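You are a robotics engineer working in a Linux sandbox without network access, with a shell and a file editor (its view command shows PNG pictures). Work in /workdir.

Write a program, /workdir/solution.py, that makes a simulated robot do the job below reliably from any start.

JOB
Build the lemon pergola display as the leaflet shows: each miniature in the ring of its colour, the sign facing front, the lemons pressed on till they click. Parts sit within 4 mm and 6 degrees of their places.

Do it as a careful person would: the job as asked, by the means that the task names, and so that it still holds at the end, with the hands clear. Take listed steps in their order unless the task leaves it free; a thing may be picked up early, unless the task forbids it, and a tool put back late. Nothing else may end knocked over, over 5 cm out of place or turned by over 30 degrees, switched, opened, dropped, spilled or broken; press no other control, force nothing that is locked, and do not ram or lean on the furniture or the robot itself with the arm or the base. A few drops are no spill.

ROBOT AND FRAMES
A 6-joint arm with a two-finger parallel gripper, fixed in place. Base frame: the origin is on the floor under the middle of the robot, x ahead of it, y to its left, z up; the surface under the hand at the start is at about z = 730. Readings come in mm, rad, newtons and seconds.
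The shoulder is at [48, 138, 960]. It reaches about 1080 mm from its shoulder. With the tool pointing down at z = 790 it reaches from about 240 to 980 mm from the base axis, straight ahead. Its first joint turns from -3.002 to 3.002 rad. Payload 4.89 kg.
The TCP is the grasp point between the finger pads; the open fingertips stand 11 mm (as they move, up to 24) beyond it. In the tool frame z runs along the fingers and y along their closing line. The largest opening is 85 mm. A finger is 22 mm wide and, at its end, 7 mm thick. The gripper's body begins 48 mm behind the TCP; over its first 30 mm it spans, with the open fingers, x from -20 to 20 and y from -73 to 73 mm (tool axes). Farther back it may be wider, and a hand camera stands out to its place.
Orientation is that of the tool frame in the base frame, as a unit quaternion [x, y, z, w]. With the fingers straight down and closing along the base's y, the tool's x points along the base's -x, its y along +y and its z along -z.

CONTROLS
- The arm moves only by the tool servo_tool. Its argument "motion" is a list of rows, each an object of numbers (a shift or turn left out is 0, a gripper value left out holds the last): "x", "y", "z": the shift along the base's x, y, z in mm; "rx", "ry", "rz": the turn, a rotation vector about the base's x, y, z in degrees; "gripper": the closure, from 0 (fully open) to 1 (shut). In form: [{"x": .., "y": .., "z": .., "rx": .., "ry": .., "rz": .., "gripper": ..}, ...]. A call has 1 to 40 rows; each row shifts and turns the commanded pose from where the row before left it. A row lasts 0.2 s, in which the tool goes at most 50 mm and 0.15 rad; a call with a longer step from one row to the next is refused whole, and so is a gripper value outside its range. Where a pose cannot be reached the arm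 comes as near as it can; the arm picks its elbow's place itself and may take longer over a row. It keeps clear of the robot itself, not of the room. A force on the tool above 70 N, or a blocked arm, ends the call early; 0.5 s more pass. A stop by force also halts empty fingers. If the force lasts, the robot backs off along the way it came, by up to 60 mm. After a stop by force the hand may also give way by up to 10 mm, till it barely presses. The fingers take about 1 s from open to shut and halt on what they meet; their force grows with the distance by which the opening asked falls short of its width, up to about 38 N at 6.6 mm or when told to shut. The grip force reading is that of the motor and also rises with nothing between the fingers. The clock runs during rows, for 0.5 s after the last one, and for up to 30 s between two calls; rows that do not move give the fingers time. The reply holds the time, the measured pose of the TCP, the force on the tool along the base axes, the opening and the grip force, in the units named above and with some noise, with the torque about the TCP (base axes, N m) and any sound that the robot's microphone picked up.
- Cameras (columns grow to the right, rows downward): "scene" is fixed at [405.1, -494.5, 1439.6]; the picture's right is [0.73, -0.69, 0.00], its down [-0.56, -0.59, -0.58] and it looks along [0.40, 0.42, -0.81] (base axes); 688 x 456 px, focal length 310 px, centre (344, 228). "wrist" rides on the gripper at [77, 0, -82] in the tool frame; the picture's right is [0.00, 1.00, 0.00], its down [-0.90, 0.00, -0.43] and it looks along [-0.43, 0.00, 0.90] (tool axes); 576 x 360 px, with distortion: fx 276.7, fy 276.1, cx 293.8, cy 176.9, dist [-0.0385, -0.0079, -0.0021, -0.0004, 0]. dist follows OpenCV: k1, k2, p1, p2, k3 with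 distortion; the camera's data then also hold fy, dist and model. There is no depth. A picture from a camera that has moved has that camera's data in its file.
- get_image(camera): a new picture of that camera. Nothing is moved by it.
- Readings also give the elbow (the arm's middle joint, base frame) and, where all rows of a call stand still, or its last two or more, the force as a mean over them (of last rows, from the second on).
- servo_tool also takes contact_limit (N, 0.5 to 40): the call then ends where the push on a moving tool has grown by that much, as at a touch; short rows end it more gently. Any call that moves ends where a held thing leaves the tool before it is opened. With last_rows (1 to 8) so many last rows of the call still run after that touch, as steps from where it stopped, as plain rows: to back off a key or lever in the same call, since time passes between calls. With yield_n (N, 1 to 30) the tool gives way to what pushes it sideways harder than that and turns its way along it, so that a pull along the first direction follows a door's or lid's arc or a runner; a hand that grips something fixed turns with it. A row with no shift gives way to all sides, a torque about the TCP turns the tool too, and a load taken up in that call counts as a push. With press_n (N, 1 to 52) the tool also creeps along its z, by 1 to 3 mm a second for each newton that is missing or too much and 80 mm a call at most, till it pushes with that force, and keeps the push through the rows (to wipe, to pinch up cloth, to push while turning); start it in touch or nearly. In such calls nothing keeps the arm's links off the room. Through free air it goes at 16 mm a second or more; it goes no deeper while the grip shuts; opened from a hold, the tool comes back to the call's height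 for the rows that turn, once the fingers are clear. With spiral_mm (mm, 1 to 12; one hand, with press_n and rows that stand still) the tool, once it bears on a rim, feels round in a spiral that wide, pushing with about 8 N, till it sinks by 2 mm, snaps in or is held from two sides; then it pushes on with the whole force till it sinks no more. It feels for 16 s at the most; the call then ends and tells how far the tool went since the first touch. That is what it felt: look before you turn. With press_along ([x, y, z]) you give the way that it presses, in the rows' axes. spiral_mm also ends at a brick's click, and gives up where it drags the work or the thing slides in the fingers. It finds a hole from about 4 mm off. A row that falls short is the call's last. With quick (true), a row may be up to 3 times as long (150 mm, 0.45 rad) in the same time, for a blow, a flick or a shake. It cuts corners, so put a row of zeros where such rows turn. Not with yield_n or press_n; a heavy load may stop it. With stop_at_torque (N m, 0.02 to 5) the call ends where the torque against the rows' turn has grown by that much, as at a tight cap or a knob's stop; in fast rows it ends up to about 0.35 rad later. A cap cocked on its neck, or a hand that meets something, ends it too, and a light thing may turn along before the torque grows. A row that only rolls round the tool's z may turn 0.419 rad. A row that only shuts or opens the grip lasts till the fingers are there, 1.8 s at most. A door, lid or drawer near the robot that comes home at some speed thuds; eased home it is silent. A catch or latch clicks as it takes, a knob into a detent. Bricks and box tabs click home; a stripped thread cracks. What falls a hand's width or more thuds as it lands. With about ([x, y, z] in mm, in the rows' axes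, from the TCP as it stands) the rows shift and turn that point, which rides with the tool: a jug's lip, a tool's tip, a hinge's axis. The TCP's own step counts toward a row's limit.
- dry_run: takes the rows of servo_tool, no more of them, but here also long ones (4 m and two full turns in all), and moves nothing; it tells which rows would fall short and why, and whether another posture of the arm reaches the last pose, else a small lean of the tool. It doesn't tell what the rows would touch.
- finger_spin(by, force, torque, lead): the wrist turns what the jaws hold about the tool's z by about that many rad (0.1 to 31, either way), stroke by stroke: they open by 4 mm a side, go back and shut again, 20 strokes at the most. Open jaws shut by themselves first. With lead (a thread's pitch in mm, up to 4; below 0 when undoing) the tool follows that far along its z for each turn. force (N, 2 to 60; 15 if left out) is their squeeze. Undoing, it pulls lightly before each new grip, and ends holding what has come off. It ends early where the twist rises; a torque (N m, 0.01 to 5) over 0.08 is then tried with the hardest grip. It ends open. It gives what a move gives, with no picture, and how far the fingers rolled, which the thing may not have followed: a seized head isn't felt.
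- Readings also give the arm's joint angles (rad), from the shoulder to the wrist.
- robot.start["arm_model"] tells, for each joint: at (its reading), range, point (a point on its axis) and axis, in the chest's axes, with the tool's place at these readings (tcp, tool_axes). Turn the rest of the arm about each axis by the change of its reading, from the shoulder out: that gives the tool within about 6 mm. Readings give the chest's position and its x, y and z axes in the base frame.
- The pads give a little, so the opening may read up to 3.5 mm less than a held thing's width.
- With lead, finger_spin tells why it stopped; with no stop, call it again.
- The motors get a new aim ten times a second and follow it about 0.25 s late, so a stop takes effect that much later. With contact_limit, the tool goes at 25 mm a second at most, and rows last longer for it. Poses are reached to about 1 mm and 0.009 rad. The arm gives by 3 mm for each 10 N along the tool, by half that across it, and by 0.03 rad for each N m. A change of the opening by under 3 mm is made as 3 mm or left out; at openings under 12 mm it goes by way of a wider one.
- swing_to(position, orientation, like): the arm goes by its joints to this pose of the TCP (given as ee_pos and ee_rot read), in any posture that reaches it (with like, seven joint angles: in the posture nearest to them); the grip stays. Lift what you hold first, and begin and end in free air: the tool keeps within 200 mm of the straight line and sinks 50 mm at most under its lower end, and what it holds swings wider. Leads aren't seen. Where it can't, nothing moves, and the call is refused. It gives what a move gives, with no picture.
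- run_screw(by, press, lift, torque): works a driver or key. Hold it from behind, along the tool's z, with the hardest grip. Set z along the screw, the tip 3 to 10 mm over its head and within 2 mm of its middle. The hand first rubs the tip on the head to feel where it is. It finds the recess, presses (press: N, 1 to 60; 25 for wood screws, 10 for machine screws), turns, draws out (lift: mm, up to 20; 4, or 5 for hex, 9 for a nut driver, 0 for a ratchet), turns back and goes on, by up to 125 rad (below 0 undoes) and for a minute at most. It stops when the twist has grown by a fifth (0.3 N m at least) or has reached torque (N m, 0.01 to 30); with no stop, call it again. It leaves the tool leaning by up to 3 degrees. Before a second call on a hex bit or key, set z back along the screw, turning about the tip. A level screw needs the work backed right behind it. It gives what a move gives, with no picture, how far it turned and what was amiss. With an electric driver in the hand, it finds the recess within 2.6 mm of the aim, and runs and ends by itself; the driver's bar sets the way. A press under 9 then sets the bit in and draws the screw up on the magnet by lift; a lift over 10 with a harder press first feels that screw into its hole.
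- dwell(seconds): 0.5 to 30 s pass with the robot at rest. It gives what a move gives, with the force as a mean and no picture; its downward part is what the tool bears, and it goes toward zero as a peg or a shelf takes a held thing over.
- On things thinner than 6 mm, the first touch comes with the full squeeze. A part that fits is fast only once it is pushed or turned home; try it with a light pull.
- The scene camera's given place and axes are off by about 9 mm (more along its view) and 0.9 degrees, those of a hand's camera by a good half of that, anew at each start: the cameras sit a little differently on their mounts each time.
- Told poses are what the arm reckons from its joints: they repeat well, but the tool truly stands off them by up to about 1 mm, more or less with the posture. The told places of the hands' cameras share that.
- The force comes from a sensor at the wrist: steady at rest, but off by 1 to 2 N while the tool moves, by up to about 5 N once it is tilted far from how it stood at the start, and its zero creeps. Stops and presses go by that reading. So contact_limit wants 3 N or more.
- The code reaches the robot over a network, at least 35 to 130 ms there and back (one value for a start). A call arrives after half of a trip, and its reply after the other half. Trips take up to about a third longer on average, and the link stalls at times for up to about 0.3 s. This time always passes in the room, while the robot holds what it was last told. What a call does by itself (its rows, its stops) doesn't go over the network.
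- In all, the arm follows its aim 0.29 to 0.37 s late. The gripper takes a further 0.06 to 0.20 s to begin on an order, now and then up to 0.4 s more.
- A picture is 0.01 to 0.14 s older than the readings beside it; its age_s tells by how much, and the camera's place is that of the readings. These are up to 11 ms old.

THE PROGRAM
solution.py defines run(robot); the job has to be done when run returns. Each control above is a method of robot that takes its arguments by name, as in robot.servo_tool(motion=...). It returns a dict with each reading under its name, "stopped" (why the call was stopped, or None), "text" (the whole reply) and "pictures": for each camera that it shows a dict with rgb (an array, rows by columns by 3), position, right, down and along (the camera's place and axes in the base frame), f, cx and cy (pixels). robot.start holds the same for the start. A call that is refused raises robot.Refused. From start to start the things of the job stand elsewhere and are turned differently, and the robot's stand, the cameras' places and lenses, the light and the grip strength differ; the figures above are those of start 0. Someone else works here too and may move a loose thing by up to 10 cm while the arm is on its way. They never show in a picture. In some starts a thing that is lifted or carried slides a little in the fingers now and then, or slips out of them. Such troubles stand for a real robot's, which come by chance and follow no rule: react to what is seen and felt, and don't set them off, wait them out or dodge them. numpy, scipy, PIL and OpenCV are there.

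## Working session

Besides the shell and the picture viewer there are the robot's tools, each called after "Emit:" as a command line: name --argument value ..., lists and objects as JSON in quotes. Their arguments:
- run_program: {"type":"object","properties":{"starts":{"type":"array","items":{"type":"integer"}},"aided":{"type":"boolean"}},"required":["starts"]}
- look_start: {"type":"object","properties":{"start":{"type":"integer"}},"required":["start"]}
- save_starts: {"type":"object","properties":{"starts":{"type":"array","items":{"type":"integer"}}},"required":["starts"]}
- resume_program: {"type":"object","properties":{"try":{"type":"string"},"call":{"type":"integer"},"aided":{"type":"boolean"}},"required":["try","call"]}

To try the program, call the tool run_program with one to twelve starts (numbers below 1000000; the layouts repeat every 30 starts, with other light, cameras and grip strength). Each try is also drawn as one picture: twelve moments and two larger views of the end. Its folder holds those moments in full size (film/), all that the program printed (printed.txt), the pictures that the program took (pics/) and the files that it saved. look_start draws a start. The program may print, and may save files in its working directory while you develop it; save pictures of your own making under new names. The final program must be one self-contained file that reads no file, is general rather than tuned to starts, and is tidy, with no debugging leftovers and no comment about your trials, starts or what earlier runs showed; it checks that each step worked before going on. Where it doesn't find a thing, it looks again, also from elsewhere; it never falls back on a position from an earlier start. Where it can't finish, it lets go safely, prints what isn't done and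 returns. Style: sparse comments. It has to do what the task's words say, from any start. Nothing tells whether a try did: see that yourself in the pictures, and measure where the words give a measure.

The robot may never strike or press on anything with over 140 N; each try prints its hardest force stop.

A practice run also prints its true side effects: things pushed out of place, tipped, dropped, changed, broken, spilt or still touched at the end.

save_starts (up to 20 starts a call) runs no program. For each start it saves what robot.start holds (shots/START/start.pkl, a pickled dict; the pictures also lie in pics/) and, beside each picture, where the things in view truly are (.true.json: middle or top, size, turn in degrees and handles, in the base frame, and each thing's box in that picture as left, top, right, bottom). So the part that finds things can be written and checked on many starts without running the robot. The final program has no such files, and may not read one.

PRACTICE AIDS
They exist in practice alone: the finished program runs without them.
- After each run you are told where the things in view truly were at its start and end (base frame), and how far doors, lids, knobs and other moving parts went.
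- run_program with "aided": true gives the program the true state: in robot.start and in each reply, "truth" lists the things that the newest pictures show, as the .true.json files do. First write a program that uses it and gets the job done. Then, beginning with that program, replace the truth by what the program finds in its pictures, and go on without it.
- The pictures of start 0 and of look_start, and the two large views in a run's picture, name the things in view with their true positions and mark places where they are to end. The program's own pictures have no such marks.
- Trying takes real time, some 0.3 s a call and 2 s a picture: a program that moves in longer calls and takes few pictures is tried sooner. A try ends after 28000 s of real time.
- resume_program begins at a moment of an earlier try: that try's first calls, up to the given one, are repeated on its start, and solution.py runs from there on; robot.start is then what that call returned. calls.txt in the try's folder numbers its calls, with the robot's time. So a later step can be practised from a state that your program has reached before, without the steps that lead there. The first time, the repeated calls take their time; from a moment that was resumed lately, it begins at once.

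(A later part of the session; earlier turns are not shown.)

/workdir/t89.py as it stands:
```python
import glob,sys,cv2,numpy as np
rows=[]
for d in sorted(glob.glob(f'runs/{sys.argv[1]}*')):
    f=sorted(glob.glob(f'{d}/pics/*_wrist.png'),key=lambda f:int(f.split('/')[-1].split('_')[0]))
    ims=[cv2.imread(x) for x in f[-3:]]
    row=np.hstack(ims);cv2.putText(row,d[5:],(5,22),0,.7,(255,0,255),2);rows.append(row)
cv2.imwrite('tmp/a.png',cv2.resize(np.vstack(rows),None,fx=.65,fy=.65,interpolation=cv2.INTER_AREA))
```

View /workdir/tmp/a.png

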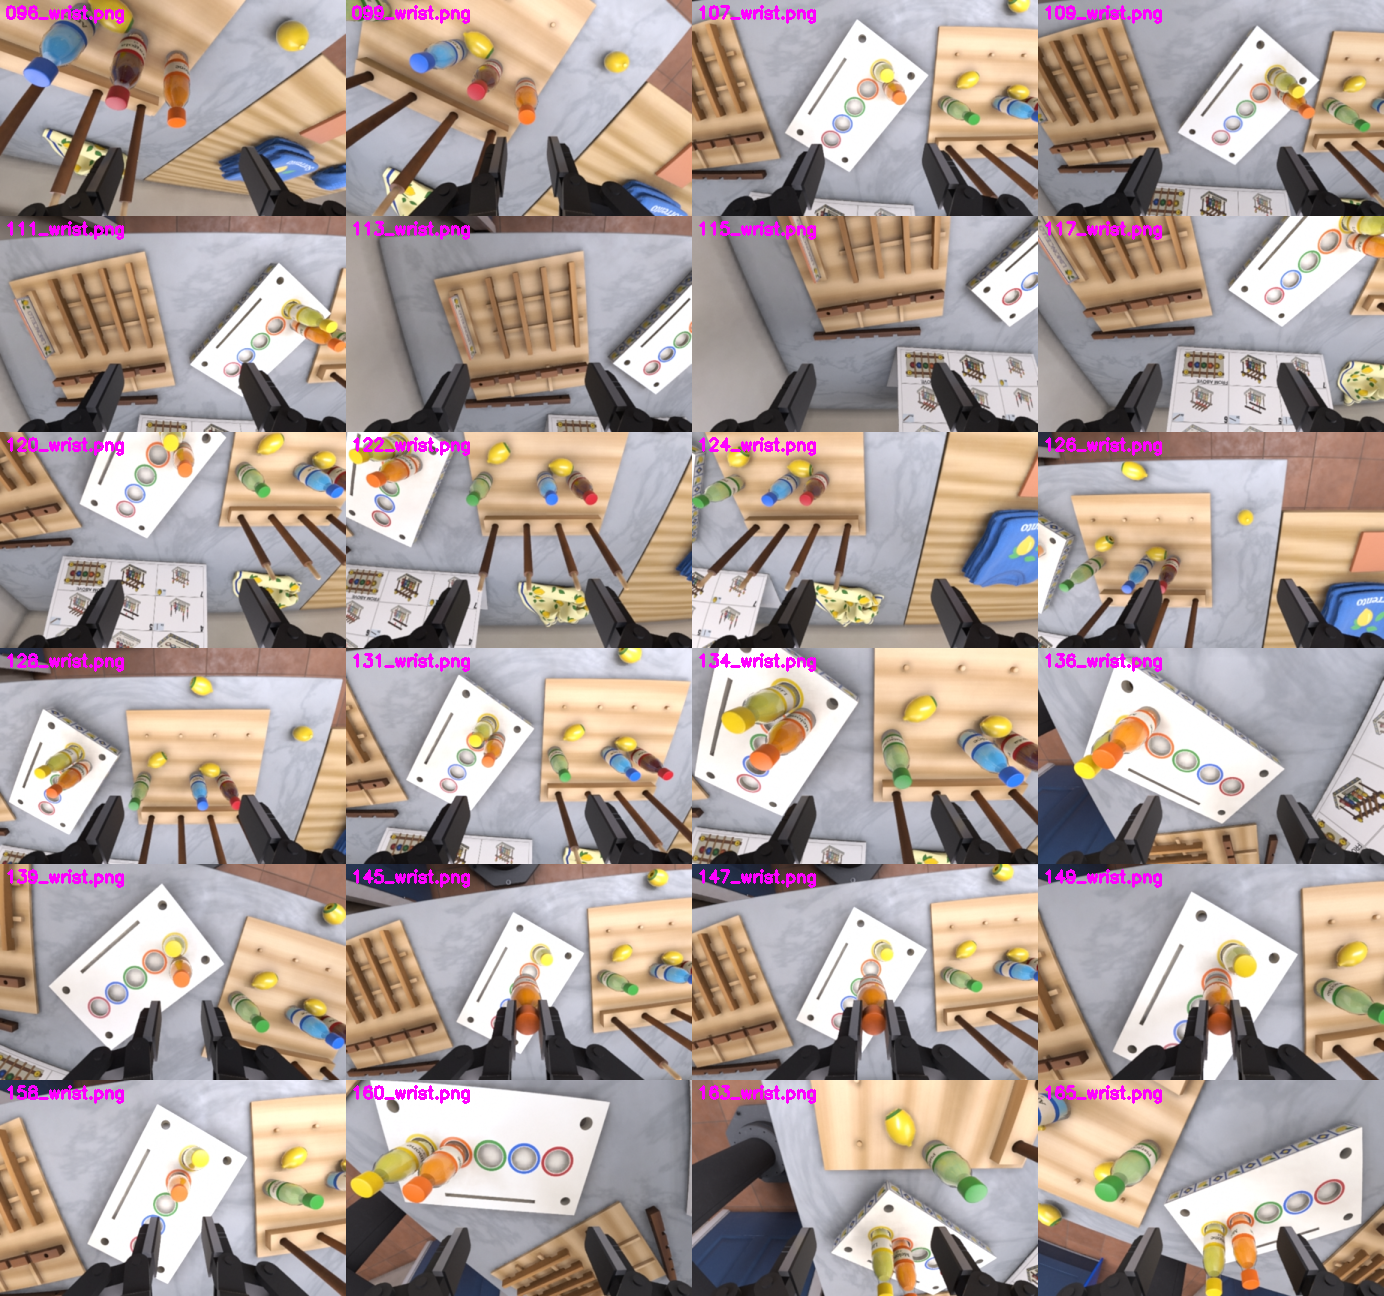

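Emit:
run_program --starts '[84,87,88,89,115,116]'

```text
start 84: the program ran to its end; ended at 1181 s after 640 calls; force stops 0; side effects: none; picture: runs/073_start84/film.png
truly, at the start (base frame, mm): tiled pergola plinth middle [688.0, -157.0, 744.0], turned 169.0 degrees; chestnut post middle [805.0, 258.0, 831.0], turned -95.0 degrees; chestnut post middle [800.0, 190.0, 831.0], turned -95.0 degrees; chestnut post middle [795.0, 122.0, 831.0], turned -95.0 degrees; chestnut post middle [789.0, 55.0, 831.0], turned -95.0 degrees; notched beam middle [847.0, -452.0, 754.0], turned -84.0 degrees; notched beam middle [800.0, -457.0, 754.0], turned -84.0 degrees; pergola rafter middle [646.0, -358.0, 754.0], turned -84.0 degrees; pergola rafter middle [617.0, -658.0, 738.0], turned -118.0 degrees; pergola rafter middle [657.0, -458.0, 754.0], turned -84.0 degrees; pergola rafter middle [629.0, -547.0, 746.0], turned 88.0 degrees; lemon display miniature middle [707.0, 118.0, 789.0], turned 96.0 degrees; melon display miniature middle [701.0, 288.0, 789.0], turned -169.0 degrees; pistachio display miniature middle [693.0, 50.0, 789.0], turned -71.0 degrees; aniseed display miniature middle [703.0, 164.0, 789.0], turned -93.0 degrees; berry display miniature middle [696.0, 209.0, 789.0], turned -3.0 degrees
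truly, at the end (base frame, mm): tiled pergola plinth middle [688.0, -157.0, 744.0], turned 169.0 degrees; chestnut post middle [807.0, -123.0, 829.0], turned -130.0 degrees; chestnut post middle [570.0, -190.0, 829.0], turned -131.0 degrees; chestnut post middle [590.0, -81.0, 829.0], turned -115.0 degrees; chestnut post middle [786.0, -232.0, 829.0], turned -117.0 degrees; notched beam middle [678.0, -211.0, 901.0], turned -11.0 degrees; notched beam middle [698.0, -102.0, 901.0], turned -11.0 degrees; pergola rafter middle [758.0, -170.0, 905.0], turned -11.0 degrees; pergola rafter middle [665.0, -153.0, 905.0], turned -11.0 degrees; pergola rafter middle [712.0, -161.0, 905.0], turned 169.0 degrees; pergola rafter middle [618.0, -143.0, 905.0], turned -11.0 degrees; lemon display miniature middle [772.0, -178.0, 801.0], turned 25.0 degrees; melon display miniature middle [729.0, -169.0, 801.0], turned 151.0 degrees; pistachio display miniature middle [688.0, -161.0, 801.0], turned -97.0 degrees; aniseed display miniature middle [645.0, -153.0, 801.0], turned -178.0 degrees; berry display miniature middle [603.0, -144.0, 801.0], turned -30.0 degrees
All parts are placed.

start 87: the program ran to its end; ended at 1106 s after 620 calls; force stops 0; side effects: none; picture: runs/073_start87/film.png
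truly, at the start (base frame, mm): tiled pergola plinth middle [785.0, 10.0, 744.0], turned -175.0 degrees; chestnut post middle [848.0, 421.0, 831.0], turned -90.0 degrees; chestnut post middle [848.0, 353.0, 831.0], turned -90.0 degrees; chestnut post middle [848.0, 285.0, 831.0], turned -90.0 degrees; chestnut post middle [848.0, 217.0, 831.0], turned -90.0 degrees; notched beam middle [896.0, -313.0, 754.0], turned -88.0 degrees; notched beam middle [848.0, -315.0, 754.0], turned -88.0 degrees; pergola rafter middle [701.0, -206.0, 754.0], turned -88.0 degrees; pergola rafter middle [703.0, -256.0, 754.0], turned -88.0 degrees; pergola rafter middle [671.0, -308.0, 754.0], turned 98.0 degrees; pergola rafter middle [708.0, -356.0, 754.0], turned -88.0 degrees; lemon display miniature middle [753.0, 262.0, 789.0], turned -77.0 degrees; melon display miniature middle [753.0, 433.0, 789.0], turned -110.0 degrees; pistachio display miniature middle [753.0, 205.0, 789.0], turned -66.0 degrees; aniseed display miniature middle [753.0, 319.0, 789.0], turned -88.0 degrees; berry display miniature middle [753.0, 376.0, 789.0], turned -99.0 degrees
truly, at the end (base frame, mm): tiled pergola plinth middle [785.0, 10.0, 744.0], turned -175.0 degrees; chestnut post middle [680.0, -54.0, 829.0], turned -130.0 degrees; chestnut post middle [890.0, 75.0, 829.0], turned -115.0 degrees; chestnut post middle [670.0, 56.0, 829.0], turned -115.0 degrees; chestnut post middle [900.0, -35.0, 829.0], turned -115.0 degrees; notched beam middle [790.0, -44.0, 901.0], turned 5.0 degrees; notched beam middle [780.0, 65.0, 901.0], turned 5.0 degrees; pergola rafter middle [857.0, 17.0, 905.0], turned -175.0 degrees; pergola rafter middle [809.0, 13.0, 905.0], turned 5.0 degrees; pergola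 rafter middle [714.0, 5.0, 905.0], turned 5.0 degrees; pergola rafter middle [761.0, 8.0, 905.0], turned -174.0 degrees; lemon display miniature middle [872.0, 13.0, 801.0], turned -87.0 degrees; melon display miniature middle [828.0, 9.0, 801.0], turned -135.0 degrees; pistachio display miniature middle [786.0, 5.0, 801.0], turned -91.0 degrees; aniseed display miniature middle [743.0, 2.0, 801.0], turned -113.0 degrees; berry display miniature middle [699.0, -2.0, 801.0], turned -124.0 degrees
All parts are placed.

start 88: the program ran to its end; ended at 1176 s after 627 calls; force stops 0; side effects: none; picture: runs/073_start88/film.png
truly, at the start (base frame, mm): tiled pergola plinth middle [694.0, -111.0, 744.0], turned 158.0 degrees; chestnut post middle [798.0, 321.0, 831.0], turned -90.0 degrees; chestnut post middle [798.0, 253.0, 831.0], turned -90.0 degrees; chestnut post middle [798.0, 185.0, 831.0], turned -90.0 degrees; chestnut post middle [798.0, 117.0, 831.0], turned -90.0 degrees; notched beam middle [847.0, -439.0, 754.0], turned -93.0 degrees; notched beam middle [882.0, -438.0, 738.0], turned -91.0 degrees; pergola rafter middle [692.0, -313.0, 754.0], turned 76.0 degrees; pergola rafter middle [661.0, -363.0, 754.0], turned -93.0 degrees; pergola rafter middle [617.0, -419.0, 753.0], turned -86.0 degrees; pergola rafter middle [655.0, -463.0, 754.0], turned -93.0 degrees; lemon display miniature middle [703.0, 162.0, 789.0], turned -77.0 degrees; melon display miniature middle [703.0, 333.0, 789.0], turned -110.0 degrees; pistachio display miniature middle [714.0, 102.0, 789.0], turned -59.0 degrees; aniseed display miniature middle [703.0, 219.0, 789.0], turned -88.0 degrees; berry display miniature middle [703.0, 276.0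, 789.0], turned -99.0 degrees
truly, at the end (base frame, mm): tiled pergola plinth middle [694.0, -111.0, 744.0], turned 158.0 degrees; chestnut post middle [816.0, -102.0, 829.0], turned -112.0 degrees; chestnut post middle [775.0, -203.0, 829.0], turned -127.0 degrees; chestnut post middle [571.0, -120.0, 829.0], turned -127.0 degrees; chestnut post middle [612.0, -19.0, 829.0], turned -106.0 degrees; notched beam middle [714.0, -60.0, 901.0], turned -22.0 degrees; notched beam middle [673.0, -162.0, 901.0], turned -22.0 degrees; pergola rafter middle [760.0, -139.0, 905.0], turned 158.0 degrees; pergola rafter middle [715.0, -120.0, 905.0], turned 158.0 degrees; pergola rafter middle [627.0, -84.0, 905.0], turned 158.0 degrees; pergola rafter middle [671.0, -102.0, 905.0], turned 158.0 degrees; lemon display miniature middle [772.0, -148.0, 801.0], turned -99.0 degrees; melon display miniature middle [731.0, -132.0, 801.0], turned -152.0 degrees; pistachio display miniature middle [692.0, -115.0, 801.0], turned -81.0 degrees; aniseed display miniature middle [652.0, -99.0, 801.0], turned -125.0 degrees; berry display miniature middle [611.0, -83.0, 801.0], turned -136.0 degrees
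All parts are placed.

start 89: the program ran to its end; ended at 1283 s after 724 calls; force stops 0; side effects: none; picture: runs/073_start89/film.png
truly, at the start (base frame, mm): tiled pergola plinth middle [684.0, -137.0, 744.0], turned -86.0 degrees; chestnut post middle [748.0, 271.0, 831.0], turned -90.0 degrees; chestnut post middle [748.0, 203.0, 831.0], turned -90.0 degrees; chestnut post middle [748.0, 135.0, 831.0], turned -90.0 degrees; chestnut post middle [748.0, 67.0, 831.0], turned -90.0 degrees; notched beam middle [818.0, -428.0, 754.0], turned 101.0 degrees; notched beam middle [763.0, -458.0, 754.0], turned -90.0 degrees; pergola rafter middle [661.0, -327.0, 753.0], turned -67.0 degrees; pergola rafter middle [657.0, -408.0, 754.0], turned 93.0 degrees; pergola rafter middle [621.0, -444.0, 754.0], turned -90.0 degrees; pergola rafter middle [622.0, -494.0, 754.0], turned -90.0 degrees; lemon display miniature middle [653.0, 112.0, 789.0], turned -77.0 degrees; melon display miniature middle [634.0, 285.0, 789.0], turned 52.0 degrees; pistachio display miniature middle [653.0, 55.0, 789.0], turned -66.0 degrees; aniseed display miniature middle [653.0, 169.0, 789.0], turned -88.0 degrees; berry display miniature middle [653.0, 226.0, 789.0], turned -99.0 degrees
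truly, at the end (base frame, mm): tiled pergola plinth middle [684.0, -137.0, 744.0], turned -86.0 degrees; chestnut post middle [731.0, -24.0, 829.0], turned -101.0 degrees; chestnut post middle [637.0, -250.0, 829.0], turned -131.0 degrees; chestnut post middle [622.0, -31.0, 829.0], turned -91.0 degrees; chestnut post middle [746.0, -244.0, 829.0], turned -116.0 degrees; notched beam middle [629.0, -141.0, 901.0], turned 94.0 degrees; notched beam middle [739.0, -134.0, 901.0], turned -86.0 degrees; pergola rafter middle [685.0, -161.0, 905.0], turned 94.0 degrees; pergola rafter middle [689.0, -209.0, 905.0], turned 94.0 degrees; pergola rafter middle [680.0, -65.0, 905.0], turned -86.0 degrees; pergola rafter middle [683.0, -113.0, 905.0], turned -86.0 degrees; lemon display miniature middle [683.0, -51.0, 801.0], turned -86.0 degrees; melon display miniature middle [686.0, -95.0, 801.0], turned 105.0 degrees; pistachio display miniature middle [688.0, -137.0, 801.0], turned -122.0 degrees; aniseed display miniature middle [692.0, -179.0, 801.0], turned -145.0 degrees; berry display miniature middle [694.0, -222.0, 801.0], turned -155.0 degrees
Looking again: no rafter is to be seen.
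All parts are placed.

start 115: the program ran to its end; ended at 2477 s after 1266 calls; force stops 0; side effects: pg lemon3 broken; picture: runs/073_start115/film.png
truly, at the start (base frame, mm): tiled pergola plinth middle [605.0, -33.0, 744.0], turned 156.0 degrees; chestnut post middle [681.0, 380.0, 831.0], turned -89.0 degrees; chestnut post middle [681.0, 312.0, 831.0], turned -89.0 degrees; chestnut post middle [682.0, 244.0, 831.0], turned -89.0 degrees; chestnut post middle [683.0, 176.0, 831.0], turned -89.0 degrees; notched beam middle [799.0, -407.0, 738.0], turned 88.0 degrees; notched beam middle [706.0, -382.0, 754.0], turned -94.0 degrees; pergola rafter middle [602.0, -221.0, 744.0], turned -107.0 degrees; pergola rafter middle [568.0, -309.0, 754.0], turned -94.0 degrees; pergola rafter middle [545.0, -366.0, 754.0], turned 87.0 degrees; pergola rafter middle [562.0, -409.0, 754.0], turned -94.0 degrees; lemon display miniature middle [587.0, 220.0, 789.0], turned -76.0 degrees; melon display miniature middle [586.0, 391.0, 789.0], turned -109.0 degrees; pistachio display miniature middle [588.0, 163.0, 789.0], turned -65.0 degrees; aniseed display miniature middle [587.0, 277.0, 789.0], turned -87.0 degrees; berry display miniature middle [586.0, 334.0, 789.0], turned -98.0 degrees
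truly, at the end (base frame, mm): tiled pergola plinth middle [605.0, -33.0, 744.0], turned 156.0 degrees; chestnut post middle [482.0, -39.0, 829.0], turned -143.0 degrees; chestnut post middle [727.0, -27.0, 829.0], turned -128.0 degrees; chestnut post middle [526.0, 62.0, 829.0], turned -113.0 degrees; chestnut post middle [683.0, -127.0, 829.0], turned -113.0 degrees; notched beam middle [583.0, -83.0, 901.0], turned -24.0 degrees; notched beam middle [627.0, 17.0, 901.0], turned -24.0 degrees; pergola rafter middle [540.0, -4.0, 905.0], turned -24.0 degrees; pergola rafter middle [670.0, -62.0, 905.0], turned 156.0 degrees; pergola rafter middle [627.0, -43.0, 905.0], turned 156.0 degrees; pergola rafter middle [583.0, -24.0, 905.0], turned -24.0 degrees; lemon display miniature middle [682.0, -72.0, 801.0], turned -100.0 degrees; melon display miniature middle [641.0, -54.0, 801.0], turned -148.0 degrees; pistachio display miniature middle [602.0, -38.0, 801.0], turned -74.0 degrees; aniseed display miniature middle [563.0, -19.0, 801.0], turned -126.0 degrees; berry display miniature middle [525.0, -3.0, 801.0], turned -138.0 degrees
Looking again: the beam met something on its way down.
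Looking again: the lemon is not where it was.
Looking again: the beam has slid in the fingers.
Looking again: the lemon is not where it was.
Looking again: the lemon is not where it was.
Looking again: no lemon is to be seen.
Looking again: no lemon is to be seen.
Looking again: no lemon is to be seen.
Looking again: the lemon is not where it was.
Looking again: no lemon is to be seen.
Looking again: no lemon is to be seen.
Looking again: the lemon is not where it was.
Looking again: no lemon is to be seen.
Looking again: the arm was stopped on its way (None).
Looking again: no lemon is to be seen.
Looking again: no lemon is to be seen.
Not placed: 2 x lemon; no lemon is to be seen.

start 116: the program ran to its end; ended at 1149 s after 650 calls; force stops 0; side effects: none; picture: runs/073_start116/film.png
truly, at the start (base frame, mm): tiled pergola plinth middle [689.0, 68.0, 744.0], turned -89.0 degrees; chestnut post middle [806.0, 469.0, 831.0], turned -90.0 degrees; chestnut post middle [806.0, 401.0, 831.0], turned -90.0 degrees; chestnut post middle [806.0, 333.0, 831.0], turned -90.0 degrees; chestnut post middle [806.0, 265.0, 831.0], turned -90.0 degrees; notched beam middle [853.0, -279.0, 754.0], turned -92.0 degrees; notched beam middle [805.0, -277.0, 754.0], turned -92.0 degrees; pergola rafter middle [692.0, -105.0, 735.0], turned 78.0 degrees; pergola rafter middle [665.0, -209.0, 754.0], turned -92.0 degrees; pergola rafter middle [694.0, -259.0, 754.0], turned -99.0 degrees; pergola rafter middle [662.0, -308.0, 754.0], turned -92.0 degrees; lemon display miniature middle [711.0, 310.0, 789.0], turned -77.0 degrees; melon display miniature middle [711.0, 481.0, 789.0], turned -110.0 degrees; pistachio display miniature middle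 [711.0, 253.0, 789.0], turned -66.0 degrees; aniseed display miniature middle [711.0, 367.0, 789.0], turned -88.0 degrees; berry display miniature middle [711.0, 424.0, 789.0], turned -99.0 degrees
truly, at the end (base frame, mm): tiled pergola plinth middle [689.0, 68.0, 744.0], turned -89.0 degrees; chestnut post middle [741.0, 179.0, 829.0], turned -119.0 degrees; chestnut post middle [746.0, -41.0, 829.0], turned -135.0 degrees; chestnut post middle [631.0, 177.0, 829.0], turned -103.0 degrees; chestnut post middle [636.0, -43.0, 829.0], turned -119.0 degrees; notched beam middle [633.0, 67.0, 901.0], turned -89.0 degrees; notched beam middle [743.0, 69.0, 901.0], turned -88.0 degrees; pergola rafter middle [690.0, -4.0, 905.0], turned 91.0 degrees; pergola rafter middle [688.0, 92.0, 905.0], turned -89.0 degrees; pergola rafter middle [687.0, 140.0, 905.0], turned -89.0 degrees; pergola rafter middle [689.0, 44.0, 905.0], turned -88.0 degrees; lemon display miniature middle [692.0, 154.0, 801.0], turned -91.0 degrees; melon display miniature middle [692.0, 112.0, 801.0], turned 162.0 degrees; pistachio display miniature middle [694.0, 69.0, 801.0], turned -124.0 degrees; aniseed display miniature middle [694.0, 24.0, 801.0], turned -56.0 degrees; berry display miniature middle [695.0, -19.0, 801.0], turned -69.0 degrees
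Looking again: the rafter is not where it was.
All parts are placed.
```

```bash
cd /workdir && md5sum solution.py && python3 t89.py 073 && cp tmp/a.png tmp/end073.png && ls runs/073_start115 && ls runs/073_start115/pics | wc -l && cat runs/073_start115/printed.txt && wc -l src/*
```

```text
f93b2a2cae1484806bebe46a48d6f8ce  solution.py
calls.txt
film
film.png
pics
printed.txt
solution.py
1020
Looking again: the beam met something on its way down.
Looking again: the lemon is not where it was.
Looking again: the beam has slid in the fingers.
Looking again: the lemon is not where it was.
Looking again: the lemon is not where it was.
Looking again: no lemon is to be seen.
Looking again: no lemon is to be seen.
Looking again: no lemon is to be seen.
Looking again: the lemon is not where it was.
Looking again: no lemon is to be seen.
Looking again: no lemon is to be seen.
Looking again: the lemon is not where it was.
Looking again: no lemon is to be seen.
Looking again: the arm was stopped on its way (None).
Looking again: no lemon is to be seen.
Looking again: no lemon is to be seen.
Not placed: 2 x lemon; no lemon is to be seen.
   157 src/a_base.py
   213 src/b_shapes.py
   248 src/c_view.py
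   387 src/d_find.py
   169 src/e_arm.py
   136 src/f_plan.py
   270 src/g_bench.py
   751 src/h_build.py
    73 src/z_dev.py
  2404 total
```

View /workdir/runs/073_start115/film.png

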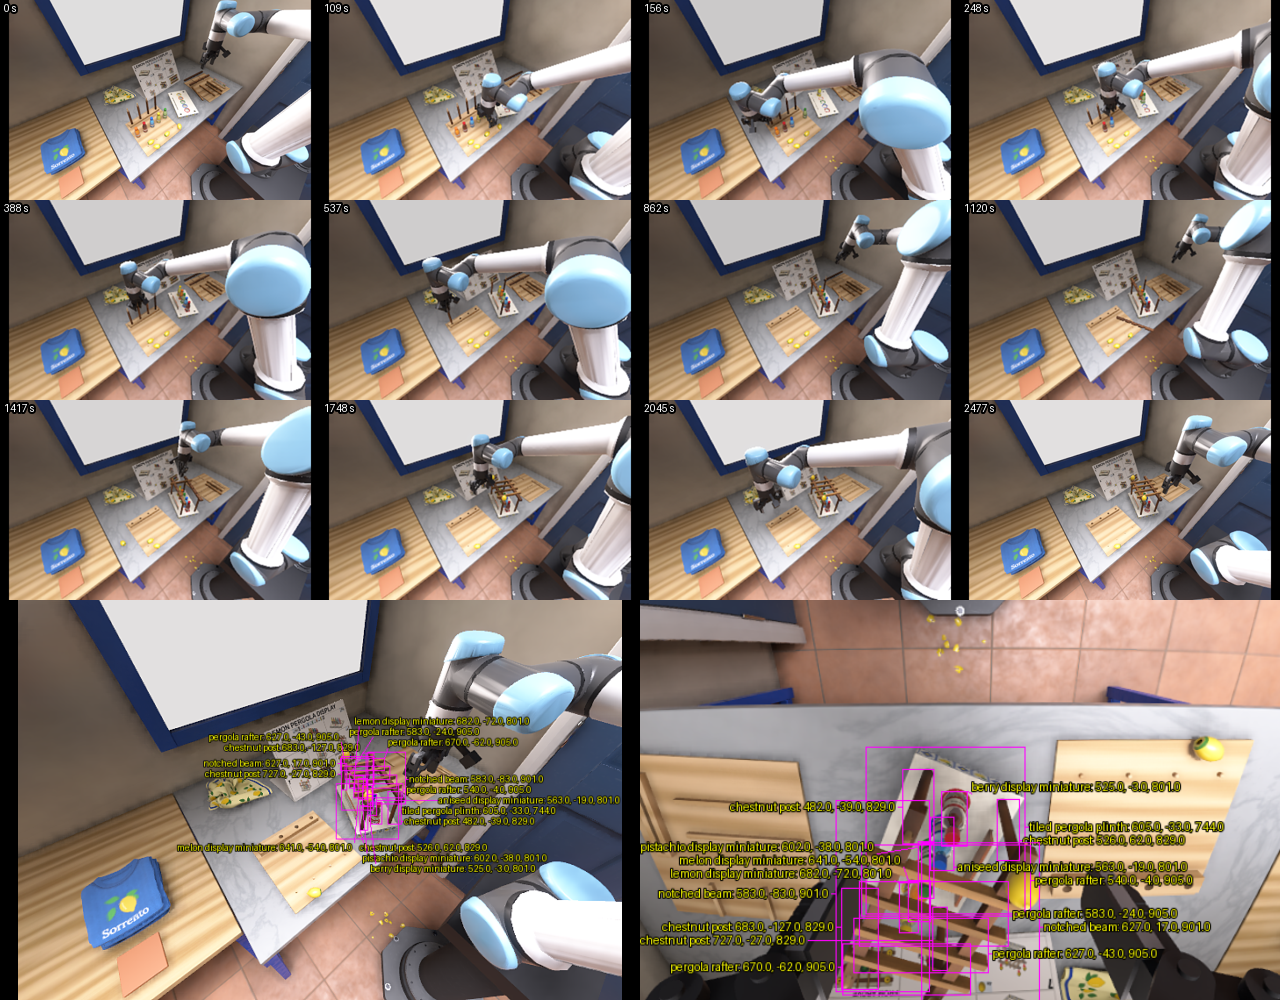

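View /workdir/tmp/end073.png

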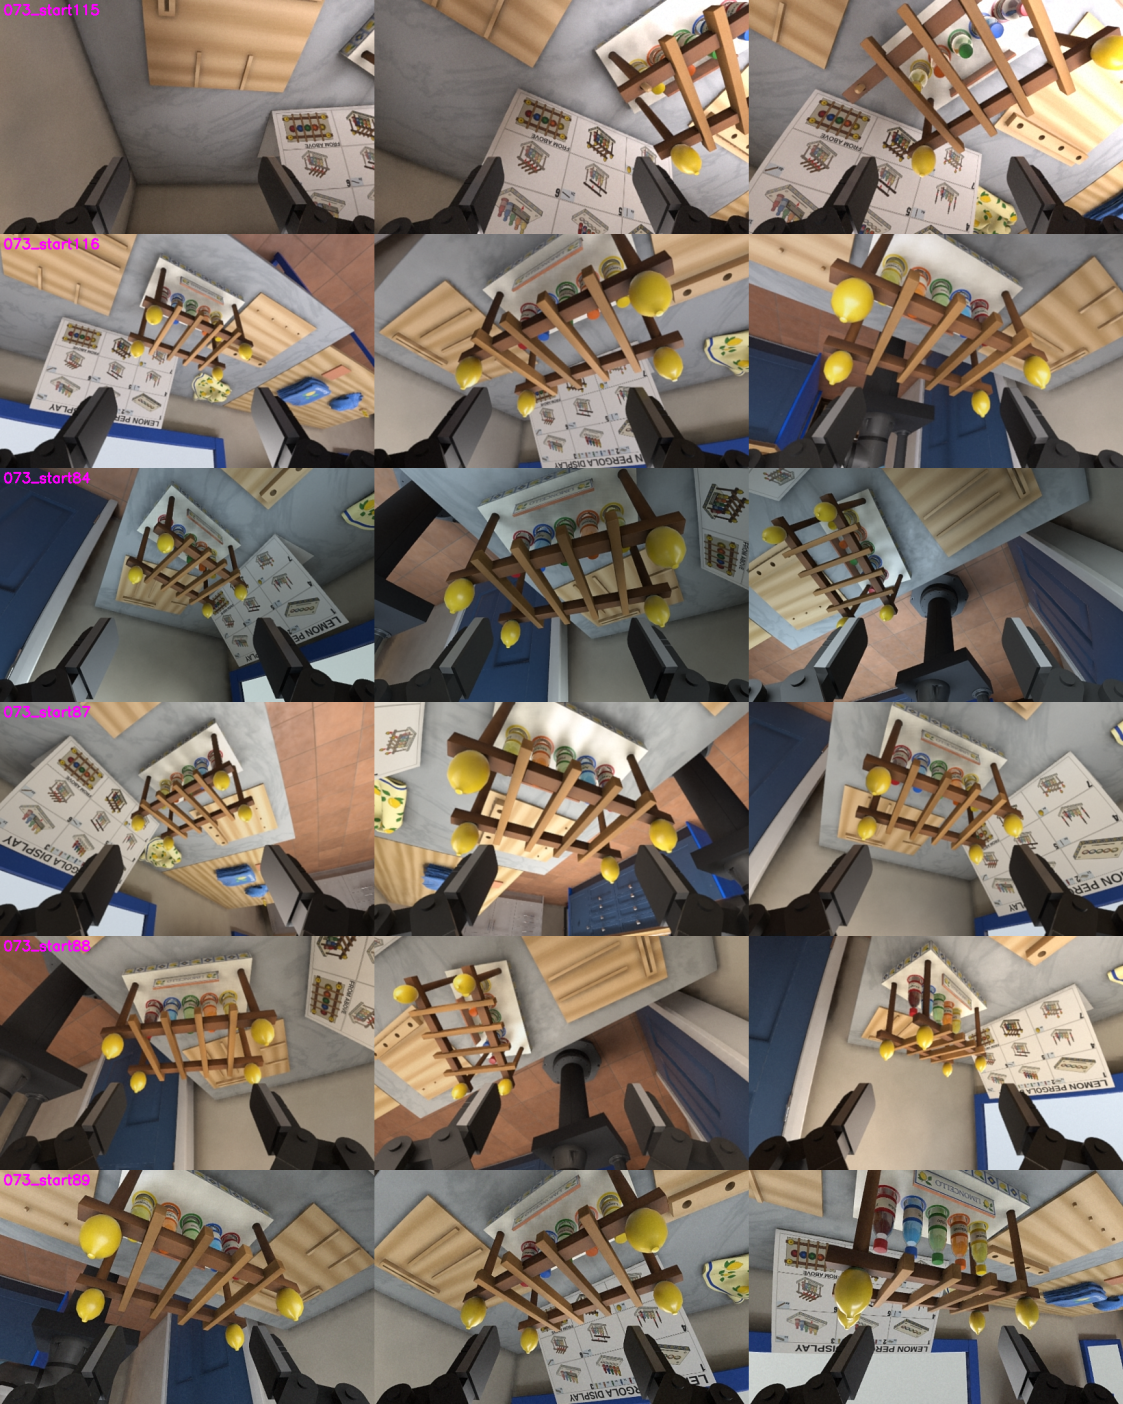

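```bash
cd /workdir && cat > t94.py <<'E'
import glob,cv2,numpy as np,sys
f=sorted(glob.glob(f'runs/{sys.argv[1]}/pics/*_wrist.png'),key=lambda f:int(f.split('/')[-1].split('_')[0]))
a=int(sys.argv[2]);n=int(sys.argv[3]) if len(sys.argv)>3 else 24
idx=list(range(a,a+n))
ims=[]
for i in idx:
    im=cv2.resize(cv2.imread(f[i]),None,fx=.6,fy=.6,interpolation=cv2.INTER_AREA);cv2.putText(im,f"{i}: "+f[i].split('/')[-1][:-10],(5,18),0,.55,(255,0,255),2);ims.append(im)
cv2.imwrite('tmp/a.png',np.vstack([np.hstack(ims[k:k+4]) for k in range(0,n,4)]))
E
python3 t94.py 073_start115 8 28; sed -n 40,110p runs/073_start115/calls.txt | tr '\n' ';'; ls runs/073_start115/film; ls runs | grep -E "start(25|55|85)$"
```

```text
40 109.1 s servo_tool;41 109.2 s get_image;42 111.6 s servo_tool;43 111.7 s get_image;44 113.7 s servo_tool;45 117.9 s servo_tool;46 118.0 s get_image;47 121.5 s servo_tool;48 122.8 s servo_tool;49 125.0 s servo_tool;50 131.2 s servo_tool;51 131.2 s get_image;52 132.1 s servo_tool;53 132.2 s get_image;54 133.4 s servo_tool;55 133.4 s get_image;56 135.2 s servo_tool;57 136.0 s servo_tool;58 136.9 s servo_tool;59 137.8 s servo_tool;60 139.7 s servo_tool;61 141.3 s servo_tool;62 144.0 s servo_tool;63 145.2 s servo_tool;64 147.3 s servo_tool;65 147.5 s get_image;66 149.7 s servo_tool;67 149.7 s get_image;68 156.2 s servo_tool;69 156.3 s get_image;70 158.1 s servo_tool;71 158.1 s get_image;72 160.1 s servo_tool;73 161.6 s servo_tool;74 161.7 s get_image;75 165.2 s servo_tool;76 166.4 s servo_tool;77 168.8 s servo_tool;78 175.4 s servo_tool;79 175.4 s get_image;80 176.3 s servo_tool;81 176.4 s get_image;82 178.2 s servo_tool;83 178.3 s get_image;84 180.0 s servo_tool;85 180.9 s servo_tool;86 181.7 s servo_tool;87 182.6 s servo_tool;88 185.0 s servo_tool;89 186.1 s servo_tool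;90 188.1 s servo_tool;91 188.2 s get_image;92 191.3 s servo_tool;93 191.4 s get_image;94 196.6 s servo_tool;95 196.6 s get_image;96 199.0 s servo_tool;97 199.1 s get_image;98 201.0 s servo_tool;99 206.2 s servo_tool;100 206.2 s get_image;101 209.8 s servo_tool;102 211.0 s servo_tool;103 213.3 s servo_tool;104 218.1 s servo_tool;105 218.2 s get_image;106 219.1 s servo_tool;107 219.2 s get_image;108 221.0 s servo_tool;109 221.0 s get_image;110 222.8 s servo_tool;00_0s.png
01_109s.png
02_156s.png
03_248s.png
04_388s.png
05_537s.png
06_862s.png
07_1120s.png
08_1417s.png
09_1748s.png
10_2045s.png
11_2477s.png
032_start25
036_start25
044_start25
045_start25
047_start55
048_start55
054_start25
055_start25
056_start25
057_start25
058_start25
059_start25
060_start25
068_start85
```

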